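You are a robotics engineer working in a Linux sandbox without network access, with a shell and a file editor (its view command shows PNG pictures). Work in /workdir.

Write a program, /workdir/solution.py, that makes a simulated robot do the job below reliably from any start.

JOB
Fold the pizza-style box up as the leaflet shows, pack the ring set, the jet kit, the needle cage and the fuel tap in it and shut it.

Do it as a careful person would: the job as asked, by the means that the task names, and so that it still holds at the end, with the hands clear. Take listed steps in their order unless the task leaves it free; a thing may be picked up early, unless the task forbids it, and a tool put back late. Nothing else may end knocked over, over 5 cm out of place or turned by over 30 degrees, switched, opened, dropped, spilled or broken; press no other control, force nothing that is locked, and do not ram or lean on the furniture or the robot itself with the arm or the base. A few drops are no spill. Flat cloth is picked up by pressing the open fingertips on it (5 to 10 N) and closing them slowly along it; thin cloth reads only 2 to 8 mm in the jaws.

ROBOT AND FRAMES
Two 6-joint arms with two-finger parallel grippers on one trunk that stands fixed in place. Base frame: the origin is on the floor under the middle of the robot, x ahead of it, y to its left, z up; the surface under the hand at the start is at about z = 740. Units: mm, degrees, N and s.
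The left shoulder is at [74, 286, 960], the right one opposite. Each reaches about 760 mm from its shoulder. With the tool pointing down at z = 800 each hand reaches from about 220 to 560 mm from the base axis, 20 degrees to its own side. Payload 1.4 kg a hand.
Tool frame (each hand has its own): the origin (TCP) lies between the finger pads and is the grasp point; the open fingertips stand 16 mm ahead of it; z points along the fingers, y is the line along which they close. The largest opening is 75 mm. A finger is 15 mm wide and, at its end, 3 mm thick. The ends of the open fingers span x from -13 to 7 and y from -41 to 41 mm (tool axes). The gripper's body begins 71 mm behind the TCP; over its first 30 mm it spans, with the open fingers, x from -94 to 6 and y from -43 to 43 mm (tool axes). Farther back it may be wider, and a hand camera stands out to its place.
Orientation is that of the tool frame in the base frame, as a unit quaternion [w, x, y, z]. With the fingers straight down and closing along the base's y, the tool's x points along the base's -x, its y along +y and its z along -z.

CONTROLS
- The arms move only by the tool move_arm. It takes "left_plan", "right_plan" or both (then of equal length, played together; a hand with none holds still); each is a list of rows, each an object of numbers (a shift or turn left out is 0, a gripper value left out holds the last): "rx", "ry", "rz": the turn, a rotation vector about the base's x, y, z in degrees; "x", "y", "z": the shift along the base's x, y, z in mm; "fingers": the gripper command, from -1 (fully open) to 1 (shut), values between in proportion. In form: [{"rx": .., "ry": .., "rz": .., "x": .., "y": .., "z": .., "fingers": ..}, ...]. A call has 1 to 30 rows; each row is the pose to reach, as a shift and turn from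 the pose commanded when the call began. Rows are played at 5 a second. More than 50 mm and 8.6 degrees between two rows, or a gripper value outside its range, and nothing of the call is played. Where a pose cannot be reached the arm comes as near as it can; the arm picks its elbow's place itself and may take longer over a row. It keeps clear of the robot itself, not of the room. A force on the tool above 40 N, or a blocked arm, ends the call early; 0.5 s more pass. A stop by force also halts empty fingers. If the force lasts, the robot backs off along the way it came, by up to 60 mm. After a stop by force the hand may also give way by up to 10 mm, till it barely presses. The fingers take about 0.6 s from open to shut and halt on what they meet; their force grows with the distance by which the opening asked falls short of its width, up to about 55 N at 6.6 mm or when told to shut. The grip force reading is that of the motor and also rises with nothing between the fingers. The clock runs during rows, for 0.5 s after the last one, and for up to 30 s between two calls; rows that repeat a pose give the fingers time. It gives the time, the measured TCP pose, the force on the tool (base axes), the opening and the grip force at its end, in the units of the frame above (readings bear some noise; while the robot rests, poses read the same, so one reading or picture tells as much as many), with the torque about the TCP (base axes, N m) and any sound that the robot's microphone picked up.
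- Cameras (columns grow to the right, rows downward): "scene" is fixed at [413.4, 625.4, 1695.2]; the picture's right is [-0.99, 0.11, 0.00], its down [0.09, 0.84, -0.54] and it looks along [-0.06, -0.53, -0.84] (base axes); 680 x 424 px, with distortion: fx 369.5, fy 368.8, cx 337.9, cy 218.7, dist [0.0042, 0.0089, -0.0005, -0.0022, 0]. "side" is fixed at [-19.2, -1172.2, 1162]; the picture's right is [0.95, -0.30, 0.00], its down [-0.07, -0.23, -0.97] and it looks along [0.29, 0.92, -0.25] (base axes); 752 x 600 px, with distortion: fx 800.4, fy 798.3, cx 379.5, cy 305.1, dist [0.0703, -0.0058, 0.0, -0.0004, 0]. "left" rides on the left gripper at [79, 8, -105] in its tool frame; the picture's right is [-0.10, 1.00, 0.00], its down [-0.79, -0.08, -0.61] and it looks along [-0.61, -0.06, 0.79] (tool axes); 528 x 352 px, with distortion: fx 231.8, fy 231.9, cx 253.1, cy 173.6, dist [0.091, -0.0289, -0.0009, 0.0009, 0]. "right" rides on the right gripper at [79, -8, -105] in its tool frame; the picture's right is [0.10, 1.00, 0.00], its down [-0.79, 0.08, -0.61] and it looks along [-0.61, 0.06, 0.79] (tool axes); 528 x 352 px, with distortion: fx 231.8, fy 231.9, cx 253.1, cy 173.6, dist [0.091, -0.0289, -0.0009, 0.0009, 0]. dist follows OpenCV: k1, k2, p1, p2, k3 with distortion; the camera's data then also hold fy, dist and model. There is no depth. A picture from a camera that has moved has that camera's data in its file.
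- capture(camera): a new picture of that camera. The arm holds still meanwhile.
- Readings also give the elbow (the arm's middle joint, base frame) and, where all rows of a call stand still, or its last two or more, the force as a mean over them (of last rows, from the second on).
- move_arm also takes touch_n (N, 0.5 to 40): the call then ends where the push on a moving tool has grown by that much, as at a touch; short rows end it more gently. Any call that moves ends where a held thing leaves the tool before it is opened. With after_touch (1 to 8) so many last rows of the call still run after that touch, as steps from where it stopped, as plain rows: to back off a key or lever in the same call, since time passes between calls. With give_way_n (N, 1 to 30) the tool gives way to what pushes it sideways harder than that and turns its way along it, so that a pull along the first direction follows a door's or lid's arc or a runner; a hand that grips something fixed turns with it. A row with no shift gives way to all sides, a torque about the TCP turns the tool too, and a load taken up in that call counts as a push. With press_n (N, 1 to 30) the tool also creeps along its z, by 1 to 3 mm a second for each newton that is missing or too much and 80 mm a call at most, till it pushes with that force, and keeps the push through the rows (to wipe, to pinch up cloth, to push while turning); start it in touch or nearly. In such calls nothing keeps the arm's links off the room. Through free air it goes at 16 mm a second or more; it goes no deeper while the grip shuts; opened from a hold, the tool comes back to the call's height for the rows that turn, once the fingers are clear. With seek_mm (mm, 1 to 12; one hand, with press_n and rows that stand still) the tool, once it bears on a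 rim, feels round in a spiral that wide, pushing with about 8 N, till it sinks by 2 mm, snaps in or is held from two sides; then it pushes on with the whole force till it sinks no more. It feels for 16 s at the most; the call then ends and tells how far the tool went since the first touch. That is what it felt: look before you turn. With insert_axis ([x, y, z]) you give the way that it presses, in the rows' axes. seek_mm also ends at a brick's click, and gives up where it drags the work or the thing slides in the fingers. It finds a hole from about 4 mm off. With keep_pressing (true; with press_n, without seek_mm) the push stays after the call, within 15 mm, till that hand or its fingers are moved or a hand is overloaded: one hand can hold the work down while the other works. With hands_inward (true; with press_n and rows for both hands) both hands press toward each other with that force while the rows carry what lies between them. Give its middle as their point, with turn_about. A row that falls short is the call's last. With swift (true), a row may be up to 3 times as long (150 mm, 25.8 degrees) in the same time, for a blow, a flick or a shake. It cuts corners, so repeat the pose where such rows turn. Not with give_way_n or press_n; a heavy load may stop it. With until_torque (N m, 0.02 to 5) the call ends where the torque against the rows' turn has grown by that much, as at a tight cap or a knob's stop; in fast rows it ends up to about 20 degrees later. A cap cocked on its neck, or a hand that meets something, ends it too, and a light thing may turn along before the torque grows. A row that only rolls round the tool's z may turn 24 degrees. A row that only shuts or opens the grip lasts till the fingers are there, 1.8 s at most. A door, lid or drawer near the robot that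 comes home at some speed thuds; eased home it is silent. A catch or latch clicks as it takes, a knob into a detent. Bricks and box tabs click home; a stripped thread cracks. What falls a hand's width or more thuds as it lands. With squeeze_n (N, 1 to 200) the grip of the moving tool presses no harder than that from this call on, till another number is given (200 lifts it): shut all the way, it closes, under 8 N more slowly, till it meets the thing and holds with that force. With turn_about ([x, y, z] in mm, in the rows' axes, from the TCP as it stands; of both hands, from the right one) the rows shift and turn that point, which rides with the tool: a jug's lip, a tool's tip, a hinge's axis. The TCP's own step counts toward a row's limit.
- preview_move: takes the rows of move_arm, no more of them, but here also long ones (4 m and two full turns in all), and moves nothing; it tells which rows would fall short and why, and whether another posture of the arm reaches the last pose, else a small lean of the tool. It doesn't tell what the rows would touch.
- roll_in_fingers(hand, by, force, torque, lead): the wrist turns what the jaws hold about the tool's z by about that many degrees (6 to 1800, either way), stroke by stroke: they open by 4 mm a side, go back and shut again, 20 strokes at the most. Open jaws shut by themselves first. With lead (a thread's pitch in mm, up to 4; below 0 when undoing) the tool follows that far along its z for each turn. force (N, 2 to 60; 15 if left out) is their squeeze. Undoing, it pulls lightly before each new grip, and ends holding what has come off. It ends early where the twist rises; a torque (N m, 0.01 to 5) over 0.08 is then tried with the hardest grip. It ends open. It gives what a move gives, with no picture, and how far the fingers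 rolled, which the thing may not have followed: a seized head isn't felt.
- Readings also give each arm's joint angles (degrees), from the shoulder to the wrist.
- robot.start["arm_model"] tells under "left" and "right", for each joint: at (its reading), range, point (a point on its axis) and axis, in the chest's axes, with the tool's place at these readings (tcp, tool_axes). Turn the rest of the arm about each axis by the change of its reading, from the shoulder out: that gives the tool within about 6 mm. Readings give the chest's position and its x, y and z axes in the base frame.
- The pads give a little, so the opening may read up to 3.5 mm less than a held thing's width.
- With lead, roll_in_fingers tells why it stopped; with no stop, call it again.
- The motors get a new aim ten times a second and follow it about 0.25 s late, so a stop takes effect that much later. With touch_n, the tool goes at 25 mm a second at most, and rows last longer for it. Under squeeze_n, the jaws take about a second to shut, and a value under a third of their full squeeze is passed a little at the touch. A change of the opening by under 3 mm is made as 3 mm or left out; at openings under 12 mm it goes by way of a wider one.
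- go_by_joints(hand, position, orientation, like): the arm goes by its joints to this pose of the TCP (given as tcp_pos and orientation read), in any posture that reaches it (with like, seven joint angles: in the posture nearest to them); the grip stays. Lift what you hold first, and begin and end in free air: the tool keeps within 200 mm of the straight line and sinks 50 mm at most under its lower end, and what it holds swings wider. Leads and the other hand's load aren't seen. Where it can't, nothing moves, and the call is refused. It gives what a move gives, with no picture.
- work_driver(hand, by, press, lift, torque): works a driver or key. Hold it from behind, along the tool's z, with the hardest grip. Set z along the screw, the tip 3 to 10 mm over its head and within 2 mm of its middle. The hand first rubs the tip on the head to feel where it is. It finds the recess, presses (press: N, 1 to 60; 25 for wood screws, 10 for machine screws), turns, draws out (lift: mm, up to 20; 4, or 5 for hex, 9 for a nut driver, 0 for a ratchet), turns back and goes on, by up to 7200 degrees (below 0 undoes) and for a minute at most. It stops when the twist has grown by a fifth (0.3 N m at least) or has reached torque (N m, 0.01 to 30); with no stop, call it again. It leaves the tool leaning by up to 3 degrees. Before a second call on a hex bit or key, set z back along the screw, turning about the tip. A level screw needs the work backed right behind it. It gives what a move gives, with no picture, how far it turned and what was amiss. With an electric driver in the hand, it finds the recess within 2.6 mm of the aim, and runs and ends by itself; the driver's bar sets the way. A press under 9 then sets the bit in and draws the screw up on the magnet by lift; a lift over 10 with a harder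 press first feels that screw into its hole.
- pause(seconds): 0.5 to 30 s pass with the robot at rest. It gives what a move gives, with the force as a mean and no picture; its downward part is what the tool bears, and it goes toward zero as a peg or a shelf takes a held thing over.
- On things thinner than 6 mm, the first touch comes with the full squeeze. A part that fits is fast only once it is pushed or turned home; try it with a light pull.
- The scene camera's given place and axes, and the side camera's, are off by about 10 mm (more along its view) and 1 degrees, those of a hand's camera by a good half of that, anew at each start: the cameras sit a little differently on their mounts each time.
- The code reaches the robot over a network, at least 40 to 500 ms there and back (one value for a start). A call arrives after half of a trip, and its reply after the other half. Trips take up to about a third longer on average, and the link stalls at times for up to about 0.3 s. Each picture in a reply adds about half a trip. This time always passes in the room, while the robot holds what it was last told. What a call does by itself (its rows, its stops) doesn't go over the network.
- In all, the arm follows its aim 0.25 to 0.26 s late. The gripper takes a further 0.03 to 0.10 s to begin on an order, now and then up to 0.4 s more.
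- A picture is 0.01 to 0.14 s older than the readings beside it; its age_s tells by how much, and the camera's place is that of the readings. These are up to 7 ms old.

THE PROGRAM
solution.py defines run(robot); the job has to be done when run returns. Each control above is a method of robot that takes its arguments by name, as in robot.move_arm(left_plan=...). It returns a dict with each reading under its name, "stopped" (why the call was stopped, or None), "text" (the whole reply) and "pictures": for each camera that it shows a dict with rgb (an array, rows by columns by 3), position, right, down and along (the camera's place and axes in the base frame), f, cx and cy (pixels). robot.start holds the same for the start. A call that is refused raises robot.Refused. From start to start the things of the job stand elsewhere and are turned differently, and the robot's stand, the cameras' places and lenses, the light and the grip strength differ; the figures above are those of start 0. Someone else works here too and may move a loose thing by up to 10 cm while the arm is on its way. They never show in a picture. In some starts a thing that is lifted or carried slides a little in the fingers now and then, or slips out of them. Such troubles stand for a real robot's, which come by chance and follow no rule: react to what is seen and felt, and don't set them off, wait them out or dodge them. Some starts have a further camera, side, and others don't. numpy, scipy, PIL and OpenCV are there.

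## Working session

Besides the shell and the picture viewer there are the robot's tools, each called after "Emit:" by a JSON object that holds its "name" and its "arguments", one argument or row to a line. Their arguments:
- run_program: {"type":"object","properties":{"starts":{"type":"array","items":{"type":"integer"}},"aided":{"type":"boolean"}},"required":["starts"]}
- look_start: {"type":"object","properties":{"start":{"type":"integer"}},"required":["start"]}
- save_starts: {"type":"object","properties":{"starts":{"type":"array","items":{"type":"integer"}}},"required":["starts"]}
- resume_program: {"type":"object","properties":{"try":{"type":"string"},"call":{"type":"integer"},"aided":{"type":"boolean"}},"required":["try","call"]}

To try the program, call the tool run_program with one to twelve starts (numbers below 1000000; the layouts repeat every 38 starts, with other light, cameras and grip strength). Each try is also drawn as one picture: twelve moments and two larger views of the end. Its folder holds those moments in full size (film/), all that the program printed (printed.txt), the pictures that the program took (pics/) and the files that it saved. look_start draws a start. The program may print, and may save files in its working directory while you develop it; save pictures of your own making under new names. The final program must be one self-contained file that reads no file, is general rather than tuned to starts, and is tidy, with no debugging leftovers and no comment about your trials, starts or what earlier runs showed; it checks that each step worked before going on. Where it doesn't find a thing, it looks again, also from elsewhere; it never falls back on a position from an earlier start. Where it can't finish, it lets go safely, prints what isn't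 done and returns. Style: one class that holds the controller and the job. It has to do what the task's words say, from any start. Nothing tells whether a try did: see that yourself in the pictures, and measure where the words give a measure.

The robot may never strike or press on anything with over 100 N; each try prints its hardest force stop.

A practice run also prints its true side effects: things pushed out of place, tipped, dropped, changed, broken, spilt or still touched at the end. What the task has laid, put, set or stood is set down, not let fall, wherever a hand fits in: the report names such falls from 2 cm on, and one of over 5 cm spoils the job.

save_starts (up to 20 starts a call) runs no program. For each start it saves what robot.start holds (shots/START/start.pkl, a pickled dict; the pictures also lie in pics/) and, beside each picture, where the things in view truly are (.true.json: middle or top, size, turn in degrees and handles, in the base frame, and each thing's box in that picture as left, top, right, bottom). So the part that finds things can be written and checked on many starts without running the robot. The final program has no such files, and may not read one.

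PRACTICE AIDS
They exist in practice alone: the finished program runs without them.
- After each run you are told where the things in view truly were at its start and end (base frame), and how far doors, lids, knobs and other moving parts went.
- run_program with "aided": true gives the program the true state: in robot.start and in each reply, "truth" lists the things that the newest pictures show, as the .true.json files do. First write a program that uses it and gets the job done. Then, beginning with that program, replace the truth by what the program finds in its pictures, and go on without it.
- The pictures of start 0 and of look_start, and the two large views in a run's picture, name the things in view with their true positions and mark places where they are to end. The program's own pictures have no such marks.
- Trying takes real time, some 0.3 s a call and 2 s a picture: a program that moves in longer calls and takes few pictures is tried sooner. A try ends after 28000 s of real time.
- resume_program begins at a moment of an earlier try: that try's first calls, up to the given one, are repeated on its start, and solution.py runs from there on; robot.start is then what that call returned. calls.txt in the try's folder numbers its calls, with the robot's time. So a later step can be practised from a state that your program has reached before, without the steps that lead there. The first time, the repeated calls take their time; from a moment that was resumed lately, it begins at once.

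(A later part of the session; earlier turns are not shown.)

```bash
cd /workdir && cat src/h_lid.py src/i_parts.py
```

```text
    def raise_lid(self):
        """Takes the lid by its flap and stands it up with the back wall."""
        flap = self.angles()["lid flap"]
        steps = [(a, 8 * min(1, a / 40), max(60, flap - a)) for a in np.linspace(0, 64, 13)]

        def poses(grip):
            return [self.edge_grip("lid flap", *grip, f, f - 90, 16, {"back wall": wall, "lid": lid}) for wall, lid, f in steps]

        picks = 0, 6, 12
        obstacles = [self.obstacles(dict(zip(("back wall", "lid", "lid flap"), steps[i])), ["lid flap", "lid"]) for i in picks]
        options = []
        for hand, *grip in product(["left"], (-1, 1), (-30, -15, 0, 15, 30), (0,)):
            score, path = self.rate(hand, [poses(grip)[i] for i in picks], 20, obstacles)
            if score > 0:
                options.append((score - abs(grip[1]) / 10, (hand, tuple(grip))))
        hand, grip = self.choose(options, "reach the lid's flap")
        self.hold_down("right", vec(0, -45, CARD), rx(20) @ DOWN)
        if self.take_wall(hand, "lid flap", grip):
            self.follow(hand, poses(grip)[1:], rest=2)
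            self.follow(hand, poses(grip)[-2:4:-1])
        p, R = self.pose(hand)
        self.follow(hand, [(p - R[:, 2] * z, R) for z in (0, 0, 15, 35, 55)], 30, free=True, squeeze_n=200)
        for name, angle, spread in (("back wall", 18, 8), ("lid", 2, 4), ("lid flap", 64, 6)):
            self.expect(name, angle, spread)
        self.look(hand, [{"back wall": a} for a in (0, 35)])

    def pointer(self, tip, tilt, roll):
        """The pose whose fingertips lie at a place, pointing down and by the tilt toward the lid's crease."""
        R = rx(tilt) @ rz(roll) @ DOWN
        return tip - R @ (0, 0, TIP), R

    def on_lid(self, wall, lid, reach, off):
        """The place so far along the lid from its crease and so far off its outer face."""
        middle, _, out, up = crease("lid", {"back wall": wall})
        return middle + (out * cos(lid) + up * sin(lid)) * reach + (out * sin(lid) - up * cos(lid)) * (off + CARD / 2)

    def pusher(self, total, low=65, off=0):
        """The pose that pushes on the lid's back when the two creases add up to an angle; once the lid is up, so far from its crease."""
        wall = np.interp(total, (0, 40, 115), (0, 40, 90))
        reach = np.interp(total, (20, 45, 75), (148, 120, low))
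        tip = self.on_lid(wall, total - wall, reach, off + np.interp(total, (20, 50), (12, 3)))
        return self.pointer(tip, -np.interp(total, (25, 45, 80, 130), (58, 65, 65, 30)), 0)

    def get_behind(self):
        """Puts the left hand's fingers under the lid's end."""
        p, R = self.pusher(12, off=9)
        self.travel("left", self.nearest("left", p + (0, 45, 5), R), 0)
        self.go("left", p, R, free=True)

    def stand_lid(self, low):
        """Pushes the back wall upright, so that it and the lid stay well up."""
        if self.holder != "right":
            self.hold_down("right", vec(0, -45, CARD), rx(20) @ DOWN)
        self.get_behind()
        self.follow("left", [self.pusher(a, low) for a in np.linspace(18, 116, 14)])
        p, R = self.pusher(12, off=9)
        self.follow("left", [self.pusher(a, low) for a in np.linspace(110, 18, 11)] + [(p, R), (p + (0, 45, 5), R)], free=True)
        self.let_go()
        p, R = self.pose("right")
        self.follow("right", [(p + UP * 25, R), (p + (0, 10, 60), R), (p + (0, 30, 90), R)], rest=2, free=True)
        self.doubt(PLACE, (4, 4, 1.5))
        self.expect("back wall", 33, 7)
        self.expect("lid", 3, 5)
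        self.look("right", [{"back wall": wall, "lid": lid} for wall, lid in ((15, 2), (15, 28), (30, 28))])

    def clamp(self, lid, width=OPEN):
        """The pose with one fingertip on the lid and, when wide open, the other behind the back wall."""
        front = self.on_lid(90, lid, 65, 2)
        R = rx(-np.degrees(np.arccos((96 - front[1]) / OPEN)) if width == OPEN else -38) @ DOWN
        return front - R @ (0, -width / 2, TIP), R

    def lower_lid(self, low):
        """Pushes the lid over while the right hand stops the box; True if the back wall then stands and the flap hangs before the box."""
        self.get_behind()
        self.holder = "left"
        if not self.approach("right", *self.pointer(vec(0, -115, 45), 50, 0), 0):
            return False
        self.go("right", *self.pointer(vec(0, -97, 36), 50, 0), free=True)
        self.follow("left", [self.pusher(a, low) for a in np.linspace(18, 122, 14)])
        lids, widths = (38, 44, 50, 56, 62, 68, 72), (15, 30, 45, 60, OPEN, OPEN, OPEN)
        self.follow("left", [self.clamp(*step) for step in zip(lids, widths)], widths)
        self.follow("right", [self.pointer(vec(0, y, z), tilt, 0) for y, z, tilt in ((-105, 42, 45), (-115, 55, 37), (-115, 62, 30), (-110, 62, 25))], free=True)
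        self.doubt(PLACE, (3, 5, 1))
        self.expect("back wall", 88, 3)
        self.expect("lid", 62, 8)
        return self.look("right", [{"back wall": 65, "lid": 70}]) and self.angles()["back wall"] > 78

    def tuck_flap(self):
        """Steers the flap in behind the front wall with the right hand while the left one presses the lid down."""
        self.steer("right", [self.pointer(vec(0, y, 62), 25, 0) for y in (-100, -90, -82, -76, -74)], [0] * 5,
                   [vec(0, f, 0, 0, 0, TIP) for f in (0, 1.2, 2.4, 4, 4)], (3,))
        self.follow("left", [self.clamp(a) for a in (75, 78, 81)], load=[vec(0, 0, -f, 0, -37, TIP) for f in (3, 6, 9)])
        self.go("right", *self.pointer(vec(0, -120, 85), 25, 0), load=np.zeros(6))
        self.follow("left", [self.clamp(a) for a in (84, 87, 90)], load=vec(0, 0, -9, 0, -37, TIP))
        self.go("right", *self.pointer(vec(0, -70, 80), 20, 0))
        poses, loads = self.landing(self.pointer(vec(0, -70, 53), 20, 0), vec(0, 0, TIP), 14, 22)
        self.follow("right", poses, load=loads, rest=3)
        self.follow("right", [self.pointer(vec(0, -70 - z, 53 + z), 20, 0) for z in (0, 0, 10, 30, 60)], load=np.zeros(6))

    def shut(self):
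        for low in (65, 50, 40):
            self.slide("lid", 2.5)
            if self.lower_lid(low):
                self.tuck_flap()
            if self.holder:
                (p, R), self.holder = self.pose("left", self.aim["left"]), None
                self.follow("left", [(p + vec(0, 0.4 + z / 200, 1) * z, R) for z in (0, 5, 15, 30, 60, 95, 130)], load=np.zeros(6), rest=3)
            self.travel("right", self.nearest("right", *self.pointer(vec(0, -110, 150), 20, 0)), 40)
            self.doubt(PLACE, (5, 8, 2))
            for name, angle in (("back wall", 87), ("lid", 90), ("lid flap", 88)):
                self.expect(name, angle, 10)
            sprung = [(87, 90, 20), (87, 78, 70), *((wall, lid, 70) for wall in (25, 40, 60) for lid in (5, 30, 50))]
            self.look("right", [dict(zip(("back wall", "lid", "lid flap"), angles)) for angles in sprung])
            if min(self.angles()["back wall"], self.angles()["lid"]) > 82 and self.angles()["lid flap"] > 60:
                return
        raise Unfinished("shut the lid")

    # ------------------------------------------------------------ the parts

    def part_grip(self, place, way, lean, short, level=0):
        """The pose that holds a part whose underside lies at a place, so far short of its middle and over the table."""
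        heading = rz(place[2] + way)
        R = heading @ ry(-lean) @ DOWN
        p = vec(*place[:2], 0) - R @ PAD - heading[:, 0] * short
        p[2] = TABLE + level + 2 - (R @ fingertip(R, -UP))[2]
        return self.in_box(p, R)

    def sight(self, name, highs=(0,)):
        """Seeks a part in a new picture; its size there tells by which of these heights the right hand is higher than it reads."""
        view, last, found = self.view("right", self.capture("right")), self.parts.get(name, np.zeros(3)), []
        for high in highs:
            place, score = find_part((*view[:-1], view[-1] + UP * (high + 2)), name, self.table)
            if score > SURE:
                found.append((score - high ** 2 / 1e4 + 0.04 * (np.linalg.norm((place - last)[:2]) < 25), (place, high)))
        self.note("sight", name, found and max(found, key=lambda f: f[0]))
        if found:
            self.parts[name], high = self.choose(found, name)
            return high

    def seek(self, name):
        """Looks for a part where it was last, and then all over its half of the table."""
        places = [self.parts.pop(name)[:2] - (40, 0)] if name in self.parts else []
        for x, y in places + [(330, -300), (470, -300), (470, -120), (330, -120), (380, 30)]:
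            R = rz(atan(y + 300, x - 60)) @ ry(-10) @ DOWN
            self.travel("right", self.nearest("right", *self.in_box(vec(np.clip(x, 270, 520), y, TABLE + 150), R)), OPEN)
            if self.sight(name, (-12, 0)) is not None:
                return
        raise Unfinished(f"find the {name}")

    def plan_move(self, name, targets, level):
        """How to grip a part, its width there, and the pose and the place, of these (cost, place) targets, where to set it down."""
        (length, width, _), obstacles, options = PARTS[name][0], [self.obstacles({}, [name])], []
        for way, lean, short in product(range(0, 360, 90), (*range(-30, 41, 10), 45), (0, 13)):
            size = length if way % 180 else width
            if level and size > width + 5 or short and lean < 40:
                continue
            for skew in (0, -12, 12, -24, 24)[:1 if size > 62 else 5]:
                p, R = self.part_grip(self.parts[name], way + skew, lean, short)
                score, path = self.rate("right", [(p + UP * z, R) for z in (0, 25, 60)], OPEN, obstacles)
                if score > 0:
                    break
            for cost, place in targets if score > 0 else ():
                ends = []
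                for swing in (0, 180) if level else (-way,):
                    p, R = self.part_grip(place, way + swing - (way % 180 if level else 0), lean, short, level)
                    room, end = self.rate("right", [(p, R), (p + UP * (66 if level else 30), R)], size + 10, obstacles)
                    if room > 0:
                        total = min(score, 8) + min(room, 6) - cost - abs(lean - 10) / 10 - abs(skew) / 5 - (size - width) / 3 - short / 4
                        plan = (way + skew, lean, short), size, (p, R), place + (0, 0, swing * (not level))
                        ends.append((total - abs(end[0] - path[0]).max() / 60, plan))
                options += ends
                if ends:
                    break
        return self.choose(options, name) if options else None

    def move_part(self, name, targets, level=0, goes=6):
        """Takes a part to the first of some places that can be reached; False if none can."""
        for _ in range(goes):
            if name not in self.parts:
                self.seek(name)
            plan, before = self.plan_move(name, targets(), level), self.parts[name]
            if plan is None:
                return False
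            grip, size, end, place = plan
            (p, R), hover = self.part_grip(before, *grip), 52 + max(grip[1], 0) * 0.6
            self.travel("right", self.nearest("right", p + UP * hover, R), OPEN)
            high = self.sight(name, range(-18, 7, 6))
            if high is None:
                self.seek(name)
                continue
            period = 90 if PARTS[name][0][0] == PARTS[name][0][1] else 180
            change = self.parts[name] - before
            change[2] = (change[2] + period / 2) % period - period / 2
            if np.linalg.norm(change / (25, 25, 15)) > 1:
                continue
            p, R = self.part_grip(before + change, *grip, -0.7 * high)
            self.steer("right", [(p + UP * z, R) for z in (42, 30, 22, 15, 9, 4, 0)], [OPEN] * 7, [np.zeros(6)] * 7, (2,))
            if -6 < self.grip("right", 0, 25) - size < 6 and self.carry(end, level):
                self.set_down(end, size)
                self.parts[name] = place
                return True
            (p, R), _ = self.pose("right"), self.grip("right", OPEN)
            self.follow("right", [(p + UP * z, R) for z in (15, 35, 55)], free=True)
            self.parts[name] = vec(*self.arm("right")[0][:2], before[2])
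            self.seek(name)
        raise Unfinished(f"pick up the {name}")

    def carry(self, end, level):
        """Carries what the right hand holds to over a pose, low but clear of the box's walls; False if it slips out."""
        (p, R), width, goal = self.pose("right", self.aim["right"]), self.width("right"), self.nearest("right", *end)
        n = 3 + int(max(np.linalg.norm(end[0] - p) / 30, abs(goal - self.aim["right"]).max() / 7))
        poses = [(p + UP * 15, R)]
        for at, q in zip(np.linspace(p, end[0], n), np.linspace(self.aim["right"], goal, n)):
            high = np.interp(box_distance(at[:2], -90, 90), (60, 110), (66, 32)) if level else 32
            poses.append((at + UP * high, self.pose("right", q)[1]))
        poses += [(end[0] + UP * 42, end[1])] * bool(level)
        self.make_room("right", [self.nearest("right", *pose) for pose in poses])
        if self.follow("right", poses, rest=2, free=True) and level:
            self.look("right")
        return abs(self.width("right") - width) < 5 and np.linalg.norm(self.pose("right")[0] - poses[-1][0]) < 110

    def set_down(self, end, size):
        (p, R), high = end, self.pose("right")[0][2] - end[0][2]
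        heights = [high, *np.arange(high - 4, 14, -12), 11, 6, 1, -2]
        self.steer("right", [(p + UP * z, R) for z in heights], [0] * len(heights), [np.zeros(6)] * len(heights), (2,))
        self.grip("right", min(size + 10, OPEN))
        p, R = self.pose("right")
        self.follow("right", [(p + UP * z, R) for z in (8, 25, 50, 75)], free=True)

    def station(self, name):
        """The place for the box that suits a stage of the work, lies on the table and keeps clear of the leaflet."""
        near, far = np.array(STATIONS[name], float)
        axes, shifts = frames(self.angles())
        rim = np.vstack([points @ R.T + shift for points, R, shift in zip(RIMS, axes, shifts)])[::3]
        options = []
        for x, swing in product(range(350, 451, 5), (0, -4, 4)):
            place = near + (far - near) * (x - near[0]) / (far[0] - near[0]) + (0, 0, swing)
            gap = cdist(rim @ rz(place[2]).T + (*place[:2], TABLE), self.leaflet).min(initial=99)
            options.append((min(gap, 40) / 2 - max(0, self.table[0] + 90 - x) / 3 - abs(x - near[0]) / 15 - abs(swing) / 2, place))
        return max(options, key=lambda option: option[0])[1]

    def in_way(self, places):
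        """How deep places lie in the room that the blank needs on its way to its first station and there."""
        depths = []
        for x, y, swing in np.linspace(self.state[PLACE], self.station("front"), 5)[1:]:
            local = (places - (x, y)) @ rz(swing)[:2, :2]
            depths.append(np.minimum(200 - abs(local[..., 0]), local[..., 1] + np.interp(abs(local[..., 0]), (130, 200), (310, 215))))
        return np.max(depths, 0)

    def free_places(self, name, cost):
        """Places where a part can stand free on the table, the cheapest first."""
        places = grid(self.table + 42, (680, 0), 15).reshape(-1, 2)
        others = [place[:2] for other, place in self.parts.items() if other != name]
        places = places[(cdist(places, np.reshape(others, (-1, 2))).min(1, initial=99) > 76) & (cdist(places, self.leaflet[:, :2]).min(1, initial=99) > 70)]
        costs = cost(places)
        return [(costs[i], vec(*places[i], atan(places[i, 1] + 300, places[i, 0] - 60))) for i in np.argsort(costs)[:40]]

    def clear_way(self):
        """Sets the parts that lie where the box is folded aside."""
        def cost(places):
            return np.maximum(self.in_way(places) + 10, 0) / 2 + abs(np.linalg.norm(places - (60, -300), axis=1) - 300) / 60 + places[:, 1] / 100

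        for name in sorted(PARTS, key=lambda n: self.parts.get(n, (0, 0))[1]):
            if name not in self.parts or self.in_way(self.parts[name][:2]) > 0:
                self.move_part(name, lambda: self.free_places(name, cost))

    def pack(self, name):
        def slot():
            origin, axes = self.box()
            return [(0, vec(*(origin + axes @ (*PARTS[name][3], 0))[:2], self.state[5] + 90))]

        def cost(places):
            return np.linalg.norm(places - self.state[:2] - (0, -260), axis=1) / 30

        if not self.move_part(name, slot, CARD) and not (self.move_part(name, lambda: self.free_places(name, cost)) and self.move_part(name, slot, CARD)):
            raise Unfinished(f"reach the {name}")
```

```bash
cd /workdir && for s in 6 10; do echo == $s; sed -n '/MARK turn_front_ears/,$p' runs/066_start$s/log.txt | grep -vE " (travel|park|let_go|hold_down) " | cut -c1-170 | head -62; done
```

```text
== 6
MARK turn_front_ears call 127 345s 14:42:36 [362. -55. 9.] LS=74 RS=76 LFE=75 RFE=75
choose reach the wall top 2 12.8 right 1 -20 0 40
130 look r 0.72 d [0. 2. 1.] boxerr [2. 6. -1.] |
131 356s fold_flat r:[-6 -163 16] e[-6 -1 -2] a[0 1 1] F[-1 -6 22] w62/3 D71 | 363 -58 9
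132 359s fold_flat r:[-4 -143 30] e[-5 -2 -7] a[0 0 -1] F[-1 -9 22] w51/6 D76 | WT=13 IW=40
133 363s ease_off r:[0 -163 48] e[0 -4 0] a[0 0 0] F[6 2 -2] w75/0 D7 | 363 -54 9 WT=0 IW=15
134 look r 0.77 d [-1. 2. 0.] boxerr [7. 6. -2.] |
GO wall top style (14, -3, 4, (0.18, 0.3)) lean -20 from 0 to 14
choose reach the wall top 2 17.0 right 1 -20 0 40
135 369s fold_flat r:[-5 -157 18] e[-5 1 -3] a[1 1 0] F[-3 -2 20] w65/2 D54 |
136 372s fold_flat r:[-6 -137 28] e[-6 1 -8] a[0 0 -1] F[0 -9 14] w50/3 D62 | WT=10 IW=55
137 375s ease_off r:[-1 -161 53] e[-1 -3 1] a[0 0 0] F[6 1 -3] w75/0 D6 | 362 -50 8 WT=2 IW=24
138 look r 0.79 d [0. -4. 0.] boxerr [8. 5. -1.] WT~5(2) IW~20(24) |
GO wall top style (52, -2.4, 0, (0.18, 0.3)) lean -20 from 14 to 25
choose reach the front wall with both hands 27 38.0 [1 0 0] 55
142 look r 0.63 d [1. -5. 4.] boxerr [3. 9. -0.] WT~12(2) IW~12(24) |
143 390s raise_front r:[-1 -216 16] e[-2 2 -1] a[0 0 0] F[0 0 4] w0/43 D8 |
144 392s raise_front r:[-1 -167 21] e[-3 -3 2] a[0 0 0] F[5 -6 -4] w0/43 D17 | FW=7 WT=8 IW=39
145 394s raise_front r:[6 -146 41] e[2 -9 1] a[-2 -1 0] F[7 -9 -3] w0/43 D28 | 362 -45 10 FW=35 WT=4 IW=25
146 396s raise_front r:[1 -118 44] e[1 -3 -5] a[-1 -1 0] F[7 -8 -4] w0/43 D25 | LS=70 RS=72 LFE=80 RFE=80 FW=65 WT=2
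147 397s raise_front r:[0 -104 48] e[1 -2 -7] a[-1 -1 0] F[5 -7 -4] w0/43 D21 | LFE=89 RFE=89 FW=88
148 400s raise_front r:[4 -194 107] e[3 0 4] a[0 -1 0] F[-1 0 -1] w0/43 D10 | LFE=75 RFE=75 FW=43
149 look r 0.77 d [-3. -1. -1.] |
choose reach the front wall with both hands 18 36.4 [1 0 56] 43 left side
152 look l 0.68 d [4. 3. 2.] |
153 410s take_wall l:[-100 58 54] e[2 0 1] a[0 0 0] F[-1 7 2] w34/0 D9 |
155 415s hold_wall l:[-71 56 56] e[11 -2 0] a[0 -3 0] F[-4 2 10] w2/31 D42 | 377 -46 11 t1 LS=92 LFE=88 FW=41
157 look r 0.57 d [-18. 0. 1.] boxerr [-5. 8. -0.] |
158 419s roll_over r:[-58 -167 61] e[-3 3 -1] a[0 1 0] F[5 -4 -3] w44/0 D10 | FW=46
159 421s roll_over r:[-61 -105 69] e[-7 4 -1] a[0 2 1] F[4 -4 -3] w44/0 D12 | RFE=93 FW=90 WT=5 IW=31
160 422s roll_over r:[-55 -94 69] e[-5 2 0] a[0 1 0] F[0 -6 -2] w44/0 D18 | LFE=90 RFE=96 WT=10 IW=42
161 424s roll_over r:[-53 -88 67] e[-4 2 4] a[1 0 0] F[5 -5 4] w40/1 D11 | RS=73 RFE=99 WT=14 IW=54
162 426s roll_over r:[-53 -76 75] e[2 6 37] a[2 0 0] F[-2 -5 29] w25/0 D52 | RS=76 RFE=101 IW=69
163 429s roll_over r:[-54 -91 67] e[1 -2 4] a[0 0 0] F[-6 1 3] w40/0 D6 | RS=78 RFE=92 WT=10 IW=60
164 432s roll_over r:[-53 -77 66] e[2 5 28] a[2 0 0] F[-2 -4 27] w26/6 D49 | RS=80 IW=94
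165 435s roll_over r:[-54 -92 62] e[1 -4 -1] a[-1 0 0] F[-5 0 2] w40/2 D3 | RS=78 RFE=87 FW=78 IW=87
166 437s roll_over r:[-52 -85 67] e[1 -1 0] a[0 0 0] F[1 0 2] w30/0 D0 | RFE=91 FW=90 ['stopped in row 6 (right hand): the held thing left the tool; the commanded pose is
167 439s roll_over r:[-54 -89 62] e[2 0 -1] a[1 -1 0] F[2 0 4] w40/1 D7 | RFE=88 FW=86 WT=9 IW=79
168 441s roll_over r:[-52 -87 64] e[1 -1 0] a[0 0 0] F[-1 0 2] w33/4 D0 | RFE=91 FW=90 IW=84 ['stopped in row 4 (right hand): the held thing left the tool; the commanded 
169 443s roll_over r:[-54 -89 63] e[2 0 -1] a[1 -1 0] F[1 0 5] w40/1 D8 | RFE=89 FW=86 IW=78
170 446s roll_over r:[-56 -95 107] e[-1 2 -2] a[1 0 1] F[-7 -3 -1] w34/0 D2 | 377 -44 10 RFE=77 FW=52 WT=4 IW=52
171 look r 0.70 d [-1. -3. 0.] boxerr [-6. 5. 1.] WT~13(4) IW~64(51) |
choose reach the front wall with both hands 18 38.4 [1 0 56] 40
173 look r 0.59 d [2. -2. 0.] boxerr [-6. 7. 0.] WT~13(4) IW~64(51) |
174 453s roll_over r:[-60 -131 67] e[-4 3 4] a[1 1 1] F[4 -4 -3] w44/0 D8 | RFE=80 FW=64 IW=55
175 455s roll_over r:[-56 -106 68] e[-4 5 2] a[1 1 0] F[5 -4 -2] w44/0 D8 | RS=72 RFE=86 FW=81 IW=58
176 456s roll_over r:[-56 -94 65] e[-4 3 -1] a[0 1 1] F[4 -5 -1] w44/1 D6 | RFE=95 FW=89
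177 458s roll_over r:[-55 -92 66] e[-4 0 3] a[1 0 0] F[5 -5 3] w40/1 D10 | RS=74 RFE=98 WT=7 IW=65
178 460s roll_over r:[-55 -79 75] e[0 3 37] a[2 1 0] F[-3 -5 29] w24/0 D52 | RS=77 RFE=100 WT=9 IW=77
179 463s roll_over r:[-55 -91 66] e[0 -3 3] a[0 0 0] F[-6 0 3] w40/0 D5 | RS=78 RFE=89 IW=71
180 466s roll_over r:[-54 -80 67] e[1 2 30] a[1 1 0] F[-1 -5 27] w26/6 D50 | RS=80 RFE=91 IW=96
181 469s roll_over r:[-55 -94 62] e[0 -6 -1] a[-1 0 0] F[-7 1 1] w40/2 D5 | 379 -44 10 RS=78 RFE=87 FW=79 IW=88
182 471s roll_over r:[-53 -86 67] e[1 -1 0] a[0 0 0] F[1 -1 3] w29/0 D0 | RS=80 RFE=93 FW=90 WT=12 ['stopped in row 6 (right hand): the held thing left the tool; the comm
183 473s roll_over r:[-54 -91 61] e[1 -2 -2] a[1 -1 0] F[0 0 5] w40/1 D6 | RS=78 RFE=89 FW=86 WT=8 IW=81
184 476s roll_over r:[-55 -81 61] e[0 1 23] a[2 1 0] F[-2 -3 30] w25/0 D49 | RS=81 RFE=91 FW=90 WT=14 IW=101
185 479s roll_over r:[-55 -93 58] e[1 -5 -5] a[0 -1 0] F[-6 0 2] w40/2 D6 | RFE=87 FW=79 WT=9 IW=94
186 482s roll_over r:[-55 -96 108] e[0 1 -2] a[1 0 1] F[-6 -3 0] w34/0 D2 | RFE=77 FW=52 WT=4 IW=59
187 look r 0.78 d [-5. -1. -1.] boxerr [-6. 5. 1.] WT~11(4) |
choose reach the front wall with both hands 18 38.3 [1 0 56] 40
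189 look r 0.66 d [3. -3. 1.] boxerr [-10. 6. 1.] WT~11(4) |
190 490s roll_over r:[-59 -134 69] e[-4 5 3] a[0 1 1] F[5 -4 -2] w44/0 D7 | RFE=78 FW=58 IW=61
191 491s roll_over r:[-57 -105 68] e[-5 7 1] a[1 1 0] F[5 -4 -3] w44/1 D8 | RS=72 RFE=84 FW=76 IW=68
== 10
MARK turn_front_ears call 119 278s 14:40:49 [365. -66. 7.] LS=76 RS=72 LFE=74 RFE=74
choose reach the wall top 3 13.1 right 1 -20 0 40
122 look r 0.72 d [-2. 2. 1.] boxerr [5. 13. 2.] |
123 287s fold_flat r:[-8 -164 17] e[-8 -2 -2] a[-1 1 -1] F[-2 -7 26] w62/7 D63 | 365 -69 7
124 290s fold_flat r:[-8 -140 32] e[-8 0 -5] a[0 0 -1] F[-3 -8 24] w53/7 D75 | WT=9 IW=46
125 293s ease_off r:[-1 -159 49] e[-1 0 0] a[0 0 0] F[5 1 -2] w74/0 D6 | 365 -67 7 WT=1 IW=18
126 look r 0.75 d [-1. 3. 0.] boxerr [9. 13. 1.] |
GO wall top style (14, -3, 4, (0.18, 0.3)) lean -20 from 0 to 19
choose reach the wall top 3 17.5 right 1 -20 0 40
127 299s fold_flat r:[-5 -157 18] e[-5 1 -3] a[1 0 0] F[-2 -3 23] w67/15 D59 |
128 301s fold_flat r:[-6 -129 30] e[-6 5 -5] a[1 0 -1] F[-3 -1 26] w52/4 D62 | WT=7 IW=74
129 305s ease_off r:[0 -158 55] e[0 -2 0] a[-1 0 0] F[7 1 -2] w75/0 D6 | WT=1 IW=36
130 look r 0.77 d [-0. -0. 1.] boxerr [8. 13. 1.] WT~7(1) IW~29(36) |
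GO wall top style (52, -2.4, 0, (0.18, 0.3)) lean -20 from 19 to 36
choose reach the front wall with both hands 25 38.0 [1 0 0] 51
134 look r 0.54 d [1. -2. 3.] boxerr [9. 13. 1.] WT~7(1) IW~28(36) |
135 318s raise_front r:[-3 -210 15] e[-4 3 -2] a[0 0 0] F[5 -4 -4] w0/40 D12 |
136 320s raise_front r:[-1 -165 18] e[-4 0 -2] a[0 1 0] F[4 -6 -4] w0/40 D17 | FW=5 WT=4 IW=45
137 321s raise_front r:[5 -146 43] e[0 -8 1] a[-2 -1 0] F[6 -9 -3] w0/39 D27 | 365 -62 8 FW=34 IW=36
138 322s raise_front r:[5 -109 66] e[3 6 16] a[2 0 -1] F[4 -5 2] w0/39 D10 | 364 -59 9 LS=72 RS=68 LFE=86 RFE=85 FW=79 WT=2
139 324s raise_front r:[3 -101 59] e[4 8 18] a[3 -1 -1] F[3 -6 3] w0/40 D15 | LFE=90 RFE=91 FW=89
140 326s raise_front r:[3 -194 106] e[2 -1 4] a[0 0 -1] F[-1 -1 -3] w0/39 D11 | LFE=74 RFE=74 FW=42
141 look r 0.71 d [-6. -4. -1.] boxerr [10. 9. 1.] LS~75(72) IW~30(36) |
choose reach the front wall with both hands 18 37.0 [1 0 56] 50 left side
144 look l 0.70 d [6. 1. 3.] boxerr [7. 10. 1.] IW~32(36) |
145 334s take_wall l:[-100 57 54] e[1 0 0] a[0 0 0] F[-1 6 2] w34/0 D8 |
147 338s hold_wall l:[-71 54 56] e[11 -3 0] a[0 -3 1] F[-4 2 8] w2/32 D48 | 380 -55 11 LS=92 LFE=88 FW=40
149 look r 0.70 d [-23. -0. 2.] boxerr [7. 10. 1.] LFE~84(88) |
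150 341s roll_over r:[-59 -161 66] e[-3 4 2] a[0 0 0] F[5 -4 -3] w44/0 D8 | FW=47 IW=39
151 342s roll_over r:[-61 -107 66] e[-8 4 -2] a[0 1 1] F[5 -5 -3] w44/0 D13 | RFE=94 FW=89
152 343s roll_over r:[-55 -93 67] e[-6 4 -2] a[0 1 0] F[0 -4 -2] w44/0 D19 | LFE=90 RFE=99 WT=6 IW=53
153 345s roll_over r:[-53 -90 68] e[-4 2 3] a[1 0 0] F[5 -5 3] w40/1 D12 | RS=71 RFE=101 WT=8 IW=61
154 347s roll_over r:[-54 -76 77] e[1 6 39] a[3 0 -1] F[-3 -5 29] w25/0 D54 | RS=74 RFE=106 FW=91 WT=12 IW=68
155 350s roll_over r:[-54 -89 68] e[2 -1 5] a[0 -1 -1] F[-5 1 5] w40/0 D6 | RFE=99 WT=9 IW=64
156 352s roll_over r:[-54 -76 74] e[1 6 37] a[3 0 -1] F[-3 -4 32] w24/0 D57 | RS=76 RFE=101 WT=11 IW=74
157 355s roll_over r:[-54 -89 68] e[1 -1 5] a[0 -1 -1] F[-5 1 4] w39/0 D6 | RFE=94 WT=8 IW=65
158 357s roll_over r:[-54 -77 69] e[1 5 31] a[2 0 0] F[-3 -4 32] w26/7 D57 | RS=79 IW=90
159 360s roll_over r:[-55 -93 62] e[1 -4 -1] a[-1 -1 0] F[-7 2 2] w41/2 D4 | RFE=86 FW=77 IW=92
160 362s roll_over r:[-53 -80 50] e[1 -1 0] a[0 0 0] F[1 -1 1] w28/7 D0 | RS=84 RFE=90 FW=90 WT=17 IW=117 ['stopped in row 6 (right hand): the held thing left the tool; t
161 364s roll_over r:[-53 -92 63] e[2 -4 -1] a[-1 0 0] F[-6 2 2] w41/2 D3 | RS=79 RFE=86 FW=77 WT=8 IW=91
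162 366s roll_over r:[-53 -96 89] e[0 -1 0] a[0 0 0] F[0 0 -1] w34/0 D0 | RS=72 RFE=82 FW=71 WT=5 IW=74 ['stopped in row 4 (right hand): the held thing left the tool; the
163 look r 0.74 d [-2. -2. -2.] boxerr [6. 9. 2.] WT~16(5) IW~70(74) |
choose reach the front wall with both hands 18 39.6 [1 0 56] 44
165 look r 0.45 d [2. -2. 0.] boxerr [6. 10. 2.] RFE~80(74) FW~68(52) WT~15(4) IW~69(62) |
166 372s roll_over r:[-58 -128 67] e[-2 5 7] a[0 1 1] F[5 -4 -2] w44/0 D5 | 382 -54 10 RS=70 RFE=77 FW=61 IW=67
167 374s roll_over r:[-57 -105 66] e[-3 7 2] a[1 2 0] F[6 -5 -2] w44/0 D6 | RS=68 RFE=83 FW=75 IW=70
168 375s roll_over r:[-55 -95 66] e[-3 3 0] a[0 2 1] F[4 -6 -2] w44/1 D5 | RFE=97 FW=88 WT=4 IW=62
169 376s roll_over r:[-54 -92 66] e[-2 0 4] a[1 1 0] F[5 -6 2] w40/1 D12 | RFE=104 FW=91 WT=6
170 378s roll_over r:[-54 -78 79] e[1 4 41] a[3 1 -1] F[-1 -4 28] w25/0 D55 | RS=72 RFE=108 WT=10 IW=68
171 381s roll_over r:[-55 -92 67] e[1 -3 4] a[0 1 0] F[-6 0 1] w40/0 D6 | RFE=97 FW=86 WT=6 IW=72
172 383s roll_over r:[-55 -78 74] e[0 4 36] a[3 1 -1] F[-3 -4 29] w25/0 D56 | RS=75 RFE=106 FW=91 WT=10
173 386s roll_over r:[-54 -92 67] e[1 -4 3] a[0 1 0] F[-5 1 3] w40/0 D6 | RFE=91 FW=84 WT=7 IW=76
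174 388s roll_over r:[-55 -78 71] e[1 4 33] a[3 1 -1] F[-3 -5 32] w26/2 D59 | RS=77 RFE=102 FW=91 WT=9 IW=80
175 391s roll_over r:[-54 -93 65] e[2 -4 2] a[-1 1 0] F[-5 1 1] w40/1 D5 | RFE=87 FW=82 WT=7
176 394s roll_over r:[-53 -78 68] e[2 4 30] a[2 1 0] F[-2 -2 28] w28/11 D57 | RS=81 RFE=99 FW=91 IW=92
177 397s roll_over r:[-53 -95 62] e[2 -7 -1] a[-2 0 0] F[-5 0 0] w40/2 D6 | 384 -55 10 RS=79 RFE=87 FW=78
178 399s roll_over r:[-55 -95 113] e[1 2 3] a[0 0 0] F[-7 -2 -1] w32/0 D4 | t1 RS=72 RFE=74 FW=52 WT=5 IW=64
179 look r 0.72 d [-4. -1. -3.] boxerr [5. 12. 1.] WT~12(5) IW~60(64) | t1
choose reach the front wall with both hands 18 38.8 [1 0 48] 44
181 look r 0.66 d [1. 1. 1.] boxerr [4. 11. 1.] WT~10(5) | t1
182 406s roll_over r:[-51 -131 67] e[-4 6 2] a[0 1 1] F[6 -4 -2] w44/0 D8 | RS=70 RFE=76 FW=58 IW=66
183 407s roll_over r:[-48 -105 68] e[-3 7 0] a[1 1 1] F[5 -4 -2] w44/0 D8 | RS=68 RFE=83 FW=74 IW=68
```

```bash
cd /workdir && for s in 7 12 8; do echo == $s; sed -n '/MARK turn_front_ears/,/MARK fold_front/p' runs/066_start$s/log.txt | grep -E "MARK|roll_over|seat_front|hold_wall|GO " | sed -E 's/ a\[[^]]*\]//; s/\[.stopped in row ([0-9]+) \(right hand\): (.{12}).*/STOP \1 \2/; s/ [0-9]+s roll_over//' | cut -c1-130 | head -50; done
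```

```text
== 7
MARK turn_front_ears call 102 275s 14:40:15 [366. -47. 10.] LS=76 RS=74 LFE=74 RFE=74
GO wall top style (14, -3, 4, (0.18, 0.3)) lean -20 from 0 to 13
GO wall top style (52, -2.4, 0, (0.18, 0.3)) lean -20 from 13 to 23
GO wall top style (52, -2.4, 4, (0.2, 0.3, 0.4)) lean -20 from 23 to 27
135 359s hold_wall l:[-72 57 54] e[10 -1 -2] F[-3 3 8] w2/32 D41 | 381 -35 12 LS=92 LFE=88 FW=41
138 r:[-57 -165 66] e[-2 2 1] F[6 -5 -2] w44/0 D8 | FW=47
139 r:[-59 -108 67] e[-5 1 -1] F[4 -5 -2] w44/0 D12 | RFE=93 FW=90 WT=5 IW=33
140 r:[-55 -94 68] e[-4 0 -1] F[5 -6 -1] w44/0 D11 | LFE=90 RFE=98 WT=10 IW=46
141 r:[-55 -91 67] e[-3 -2 3] F[4 -5 4] w40/1 D12 | RS=72 RFE=100 WT=13 IW=56
142 r:[-53 -81 74] e[2 1 37] F[-2 -5 29] w25/0 D53 | RS=75 RFE=103 WT=15 IW=66
143 r:[-55 -92 67] e[0 -4 4] F[-7 0 4] w40/0 D6 | RFE=95 WT=12 IW=60
144 r:[-53 -82 68] e[2 0 30] F[-2 -4 29] w26/5 D53 | RS=79 WT=10 IW=87
145 r:[-55 -94 61] e[0 -5 -2] F[-7 1 2] w40/1 D5 | RFE=87 FW=80 IW=88
146 r:[-54 -85 52] e[1 -1 0] F[0 0 3] w29/4 D0 | RS=83 RFE=91 FW=90 WT=17 IW=111 STOP 6 the held thi
147 r:[-57 -93 59] e[-2 -5 -4] F[-1 0 3] w40/1 D9 | RS=79 RFE=87 FW=80 WT=10 IW=91
148 r:[-54 -82 49] e[1 0 12] F[-3 -2 23] w26/14 D42 | RS=84 RFE=91 FW=90 WT=23 IW=112
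149 387s seat_front r:[-51 -86 52] e[3 1 7] F[-7 -1 6] w17/9 D3 | RS=86 WT=36 IW=120
150 390s seat_front r:[-55 -88 41] e[1 -1 0] F[0 0 2] w16/2 D0 | WT=45 IW=122 STOP 3 the held thi
151 394s seat_front r:[-60 -90 29] e[-7 -3 -5] F[2 2 32] w12/4 D80 | RS=88 WT=70 IW=107
152 398s seat_front r:[-61 -90 28] e[-7 -3 -6] F[-2 -1 33] w11/0 D77 | WT=72
153 400s seat_front r:[-56 -90 36] e[-1 1 0] F[-2 0 7] w10/38 D0 | IW=108 STOP 8 the arm was 
154 402s seat_front r:[-56 -90 38] e[0 1 0] F[-2 -1 9] w10/44 D0 | 383 -35 11 WT=84 IW=96 ['heard: click, click', 'stopped in row 
155 404s seat_front r:[-55 -92 36] e[-2 -5 2] F[5 1 3] w29/0 D10 |
156 r:[-58 -98 102] e[-3 -2 -8] F[6 0 0] w34/0 D5 |
MARK fold_front call 157 406s 14:44:08 [383. -35. 11.] LS=92 RS=89 LFE=90 RFE=90 FW=90 WT=83 IW=96
== 12
MARK turn_front_ears call 131 353s 14:42:11 [373. -57. 7.] LS=76 RS=76 LFE=74 RFE=75
GO wall top style (14, -3, 4, (0.18, 0.3)) lean -20 from 0 to 18
GO wall top style (52, -2.4, 0, (0.18, 0.3)) lean -20 from 18 to 34
159 422s hold_wall l:[-74 57 54] e[8 0 -2] F[-3 4 9] w3/34 D46 | 385 -38 9 LS=92 LFE=88 FW=42
162 r:[-49 -159 65] e[-2 3 -2] F[5 -4 -4] w44/0 D10 | FW=49 IW=36
163 r:[-52 -106 67] e[-6 4 -4] F[5 -5 -2] w44/0 D12 | RFE=93 FW=90 IW=39
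164 r:[-48 -93 68] e[-6 4 -4] F[-1 -5 -2] w44/0 D18 | LFE=90 RFE=96 WT=7 IW=52
165 r:[-47 -89 68] e[-4 4 1] F[5 -4 4] w40/1 D10 | RS=74 RFE=97 WT=9 IW=61
166 r:[-46 -76 75] e[1 7 37] F[-2 -4 27] w25/0 D54 | RS=76 RFE=100 WT=10 IW=74
167 r:[-47 -89 66] e[1 -1 2] F[1 0 5] w40/0 D10 | RS=78 RFE=91 WT=8 IW=68
168 r:[-46 -78 66] e[1 4 28] F[-3 -3 26] w26/6 D51 | RS=80 IW=96
169 r:[-47 -93 61] e[0 -4 -2] F[0 -1 3] w40/3 D6 | RFE=87 FW=78 WT=7 IW=94
170 r:[-46 -86 54] e[1 -1 0] F[0 0 1] w33/0 D0 | RS=83 RFE=90 FW=89 WT=10 IW=112 STOP 4 the held thi
171 r:[-47 -93 63] e[0 -4 -1] F[-7 2 2] w40/2 D4 | RS=78 RFE=87 FW=79 WT=6 IW=90
172 r:[-48 -79 29] e[1 -1 0] F[0 0 0] w24/2 D0 | RS=87 RFE=90 FW=90 WT=35 IW=124 STOP 9 the held thi
173 452s seat_front r:[-35 -88 37] e[0 1 0] F[-1 0 0] w15/5 D0 | 395 -41 10 t2 WT=47 BW=2 STOP 6 the held thi
174 454s seat_front r:[-35 -88 36] e[11 -1 2] F[-7 -2 3] w15/4 D13 | t2
175 455s seat_front r:[-36 -86 32] e[0 1 0] F[0 1 3] w15/2 D0 | 395 -39 9 t1 WT=54 IW=118 BW=-0 STOP 4 the held thi
176 457s seat_front r:[-37 -88 30] e[0 1 0] F[-1 0 7] w10/21 D0 | t1 RS=88 WT=71 IW=109 STOP 6 the arm was 
177 459s seat_front r:[-38 -86 29] e[0 1 0] F[-2 0 6] w10/33 D0 | 397 -37 8 t1 WT=89 IW=92 ['heard: click, click', 'stopped in row
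178 462s seat_front r:[-39 -88 30] e[6 -1 -5] F[6 1 2] w30/0 D16 | 396 -35 9 t1
179 r:[-54 -99 103] e[-7 -2 -7] F[5 0 -1] w35/0 D5 | t1
MARK fold_front call 180 464s 14:45:47 [396. -35. 8.] LS=91 RS=89 LFE=90 RFE=90 FW=89 WT=87 IW=92
== 8
MARK turn_front_ears call 129 312s 14:41:29 [365. -50. 11.] LS=76 RS=75 LFE=74 RFE=74
GO wall top style (14, -3, 4, (0.18, 0.3)) lean -20 from 0 to 15
GO wall top style (52, -2.4, 0, (0.18, 0.3)) lean -20 from 15 to 27
157 372s hold_wall l:[-70 57 54] e[12 -1 -2] F[-4 4 8] w2/33 D41 | 376 -31 13 LS=92 LFE=88 FW=42
162 r:[-58 -164 60] e[-3 2 -2] F[5 -3 -3] w44/0 D12 | FW=47
163 r:[-60 -108 67] e[-7 2 -4] F[5 -6 -3] w44/0 D14 | RFE=93 FW=90 WT=5 IW=32
164 r:[-56 -93 68] e[-6 2 -4] F[4 -8 -1] w44/0 D12 | LFE=90 RFE=98 WT=11 IW=47
165 r:[-54 -88 69] e[-4 3 2] F[5 -5 4] w41/1 D11 | RS=73 RFE=100 WT=14 IW=56
166 r:[-54 -74 76] e[1 9 39] F[-3 -4 27] w25/0 D55 | RS=76 RFE=102 IW=69
167 r:[-55 -89 68] e[0 0 5] F[-6 1 4] w40/0 D6 | RFE=94 WT=11 IW=63
168 r:[-54 -75 69] e[1 -1 0] F[1 0 4] w25/1 D0 | RS=81 RFE=91 IW=100 STOP 9 the force on
169 r:[-54 -90 65] e[1 -1 2] F[0 1 4] w40/0 D10 | RS=77 RFE=88 FW=83 WT=9 IW=81
170 r:[-55 -74 67] e[0 8 29] F[-3 -3 31] w27/12 D59 | RS=80 RFE=97 FW=91 IW=92
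171 r:[-55 -93 61] e[0 -4 -2] F[-6 1 3] w39/2 D4 | 378 -34 12 RFE=88 FW=80 IW=96
172 r:[-55 -77 51] e[0 6 13] F[-2 -2 22] w26/5 D43 | 378 -32 12 RS=84 RFE=91 FW=90 WT=27 IW=112
173 r:[-56 -94 59] e[0 -6 -4] F[-7 2 2] w40/2 D6 | 380 -37 12 t1 RFE=88 FW=80 WT=16 IW=96
174 r:[-56 -95 110] e[0 1 0] F[-7 -3 0] w32/0 D2 | 379 -35 12 t1 RS=75 RFE=76 FW=52 WT=11 IW=64
178 r:[-58 -131 65] e[-3 2 1] F[4 -3 -3] w44/0 D9 | t1 RS=74 RFE=77 FW=57 IW=66
179 r:[-56 -107 68] e[-2 3 -1] F[6 -4 -2] w44/0 D10 | 379 -33 12 RS=72 RFE=82 FW=71
180 r:[-55 -94 65] e[-2 1 -3] F[5 -6 -3] w44/1 D10 | 379 -31 12 RFE=94 FW=86 IW=60
181 r:[-55 -89 65] e[-1 1 -1] F[5 -4 2] w41/1 D8 | RFE=101 FW=90
182 r:[-54 -77 75] e[2 5 37] F[-3 -4 26] w25/0 D53 | RS=75 RFE=105 WT=13 IW=68
183 r:[-55 -93 66] e[1 -5 3] F[-6 1 3] w40/0 D5 | RFE=87 FW=81 IW=71
184 r:[-54 -77 68] e[1 5 30] F[-1 -3 27] w27/10 D53 | RS=80 RFE=100 FW=91 WT=12 IW=86
185 r:[-54 -93 63] e[1 -5 -1] F[-6 1 1] w40/1 D4 | RS=77 RFE=87 FW=79 WT=14 IW=79
186 r:[-54 -77 64] e[1 5 26] F[-2 -2 28] w28/11 D56 | RS=83 RFE=99 FW=90 WT=12 IW=94
187 r:[-54 -95 61] e[1 -7 -2] F[-7 1 1] w40/2 D6 | RS=79 RFE=86 FW=76 WT=15 IW=85
188 r:[-53 -81 44] e[1 -1 0] F[2 0 1] w26/4 D0 | RS=85 RFE=90 FW=90 WT=28 IW=116 STOP 7 the held thi
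189 436s seat_front r:[-50 -83 44] e[3 4 -1] F[-9 -1 2] w17/8 D3 | RS=87 WT=37 IW=124
190 437s seat_front r:[-51 -84 43] e[3 3 9] F[-7 -2 5] w16/5 D14 | WT=39
191 441s seat_front r:[-62 -91 28] e[-9 -4 -6] F[1 1 31] w12/4 D79 | 376 -35 11 RS=88 WT=70 IW=108
192 444s seat_front r:[-62 -91 27] e[-9 -4 -7] F[4 1 31] w11/3 D77 | WT=72
193 447s seat_front r:[-59 -89 34] e[0 -1 0] F[0 -1 6] w10/32 D0 | STOP 9 the arm was 
194 449s seat_front r:[-59 -89 34] e[-1 1 0] F[-2 -1 6] w10/32 D0 | WT=70 IW=110 STOP 7 the arm was 
195 450s seat_front r:[-59 -89 35] e[-1 1 0] F[-2 -1 6] w10/34 D0 | 378 -34 11 STOP 7 the arm was 
196 452s seat_front r:[-58 -89 37] e[-4 -2 2] F[4 1 0] w30/0 D15 | WT=68 IW=98
197 r:[-56 -96 102] e[-1 1 -8] F[7 1 -1] w34/0 D5 | 379 -39 10 t1 RS=80 RFE=80 FW=52 WT=38 IW=69
201 r:[-60 -130 52] e[-5 3 1] F[5 -3 -3] w44/0 D10 | 379 -37 10 t1 LFE=89
202 r:[-55 -109 65] e[-3 1 -3] F[6 -4 -4] w45/0 D13 | RFE=86 FW=65 WT=36 IW=67
203 r:[-55 -93 66] e[-3 1 -4] F[6 -5 -2] w45/0 D12 | 378 -34 10 RFE=102 FW=85 WT=33 IW=62
204 r:[-56 -92 58] e[-3 -2 -9] F[6 -4 -2] w40/0 D2 | RFE=87 FW=80
205 r:[-57 -79 43] e[-2 3 6] F[-4 -2 10] w26/2 D22 | RS=85 RFE=89 FW=88 WT=45 IW=102
206 468s seat_front r:[-52 -84 43] e[0 1 0] F[-1 1 0] w16/2 D0 | 381 -34 11 RS=88 WT=57 IW=109 STOP 6 the held thi
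207 469s seat_front r:[-53 -85 41] e[1 3 7] F[-7 -2 4] w16/1 D11 |
208 473s seat_front r:[-60 -90 21] e[-6 -3 -13] F[3 3 28] w11/1 D74 | RS=89 WT=91 IW=89 ['heard: click, click']
209 474s seat_front r:[-53 -89 35] e[1 -2 1] F[1 0 -4] w30/0 D14 | IW=88
210 r:[-53 -95 110] e[3 2 1] F[7 1 1] w34/0 D5 |
MARK fold_front call 211 476s 14:47:18 [381. -34. 10.] LS=92 RS=90 LFE=90 RFE=90 FW=89 WT=92 IW=88
```

```bash
cd /workdir && sed -n 1,110p src/a_model.py
```

```text
"""Folds a pizza-style box from its flat blank, packs four small parts in it and shuts it.

Lengths are in mm, angles in degrees, forces in N. The box frame has its origin on the table under
the middle of the box's floor, X to the box's right, Y toward its lid and Z up.
"""
import re
from functools import partial
from itertools import product

import cv2
import numpy as np
from scipy.spatial.distance import cdist
from scipy.spatial.transform import Rotation


def vec(*values):
    return np.array(values, float)


def unit(v):
    return v / np.linalg.norm(v, axis=-1, keepdims=True)


def sin(a):
    return np.sin(np.radians(a))


def cos(a):
    return np.cos(np.radians(a))


def atan(y, x):
    return np.degrees(np.arctan2(y, x))


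def rx(a):
    return np.array([[1, 0, 0], [0, cos(a), -sin(a)], [0, sin(a), cos(a)]])


def ry(a):
    return np.array([[cos(a), 0, sin(a)], [0, 1, 0], [-sin(a), 0, cos(a)]])


def rz(a):
    return np.array([[cos(a), -sin(a), 0], [sin(a), cos(a), 0], [0, 0, 1]])


def turn(v):
    """The matrix of a rotation vector."""
    return Rotation.from_rotvec(v, degrees=True).as_matrix()


def turn_of(R):
    return Rotation.from_matrix(R).as_rotvec(degrees=True)


# ---------------------------------------------------------------- the robot

TABLE = 740.0
UP = vec(0, 0, 1)
DOWN = np.diag([-1.0, 1.0, -1.0])
HANDS = ("left", "right")
SIDE = {"left": 1, "right": -1}
OTHER = {"left": "right", "right": "left"}
UPPER_ARM, FOREARM, FOREARM_BEND, WRIST, TOOL = 264.0, 252.3, 13.77, 73.7, vec(44.4, 0, 166.6)
LIMITS = np.array([[-148, 173], [-88, 118], [2, 175], [-88, 88], [2, 178], [-118, 118]], float)
FRICTION = vec(0.38, 0.45, 0.85, 0.9, 0.77, 0.76)   # how far each joint trails its command, unloaded
SAG = vec(0, -0.12, -0.18, -0.12, 0, 0)
SLACK = vec(0.165, 0.08, 0, 0, 0, 0)                # how far each link trails its joint's reading
STIFFNESS = vec(62, 62, 62, 10, 10, 6)              # N m / rad
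BODY = np.array([[(-75, -420, 780), (160, 420, 853)], [(-20, 240, 853), (140, 360, 1000)], [(-20, -360, 853), (140, -240, 1000)]], float)
OPEN, TIP = 75.0, 16.3

# A finger in slices: tool z, least tool x, thickness. Its face at tool x = 6 is flat.
FINGER = np.array([(16.3, -4.6, 3), (10, -11, 4), (-4, -22, 6), (-20, -34, 11.5), (-40, -58, 20), (-62, -94, 24)])
HOUSING = np.array([[(-94, -45, -101), (6, 45, -71)], [(62, -30, -135), (102, 30, -95)], [(-76, -32, -175), (-12, 32, -101)],
                    [(6, -15, -135), (62, 15, -105)]], float)
BALLS = np.array([(0, 0, 0, 12), (-15, 30, -45, 30), (-15, -30, -45, 30), (-62, 0, -80, 48), (-20, 0, -85, 45),
                  (85, 0, -112, 30), (35, 0, -125, 20), (-44, 0, -130, 38), (-44, 0, -167, 42)], float)


def forward(hand, q):
    """The tool's place and axes, and each joint's place and axis."""
    s = SIDE[hand]
    foot, R = vec(60, 300 * s, 960), rz(-s * q[0])
    shoulder, level = foot + 20 * R[:, 0], R[:, 1]
    elbow = shoulder + UPPER_ARM * (R @ ry(q[1]))[:, 2]
    wrist = elbow + FOREARM * (R @ ry(q[1] + q[2] - FOREARM_BEND))[:, 2]
    R = R @ ry(q[1] + q[2] + q[3])
    knuckle, across = wrist + WRIST * R[:, 2], -s * R[:, 0]
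    R = R @ rx(s * (90 - q[4])) @ rz(-s * q[5])
    return (knuckle + R @ TOOL, R, np.array([foot, shoulder, elbow, wrist, knuckle, knuckle]),
            np.array([-s * UP, level, level, level, across, -s * R[:, 2]]))


def inverse(hand, p, R):
    """The joint angles for a tool pose, and the room that they leave to the joints' ends."""
    s = SIDE[hand]
    d = p - R @ TOOL - vec(60, 300 * s, 960)
    yaw = atan(d[1], d[0])
    M = rz(-yaw) @ R
    swing, pitch = -atan(M[1, 2], np.hypot(M[0, 2], M[2, 2])), atan(M[0, 2], M[2, 2]) % 360
    M = (ry(pitch) @ rx(swing)).T @ M
    a, b = np.hypot(d[0], d[1]) - 20 - WRIST * sin(pitch), d[2] - WRIST * cos(pitch)
    bend = np.degrees(np.arccos(np.clip((a * a + b * b - UPPER_ARM ** 2 - FOREARM ** 2) / (2 * UPPER_ARM * FOREARM), -1, 1)))
    q2, q3 = atan(a, b) - atan(FOREARM * sin(bend), UPPER_ARM + FOREARM * cos(bend)), bend + FOREARM_BEND
    q = vec(-s * yaw, q2, q3, pitch - q2 - q3, 90 - s * swing, -s * atan(M[1, 0], M[0, 0]))
    stretch = (bend - 20) / 2 - max(0, np.hypot(a, b) - UPPER_ARM - FOREARM)
    return q, min((q - LIMITS[:, 0]).min(), (LIMITS[:, 1] - q).min(), stretch)
```

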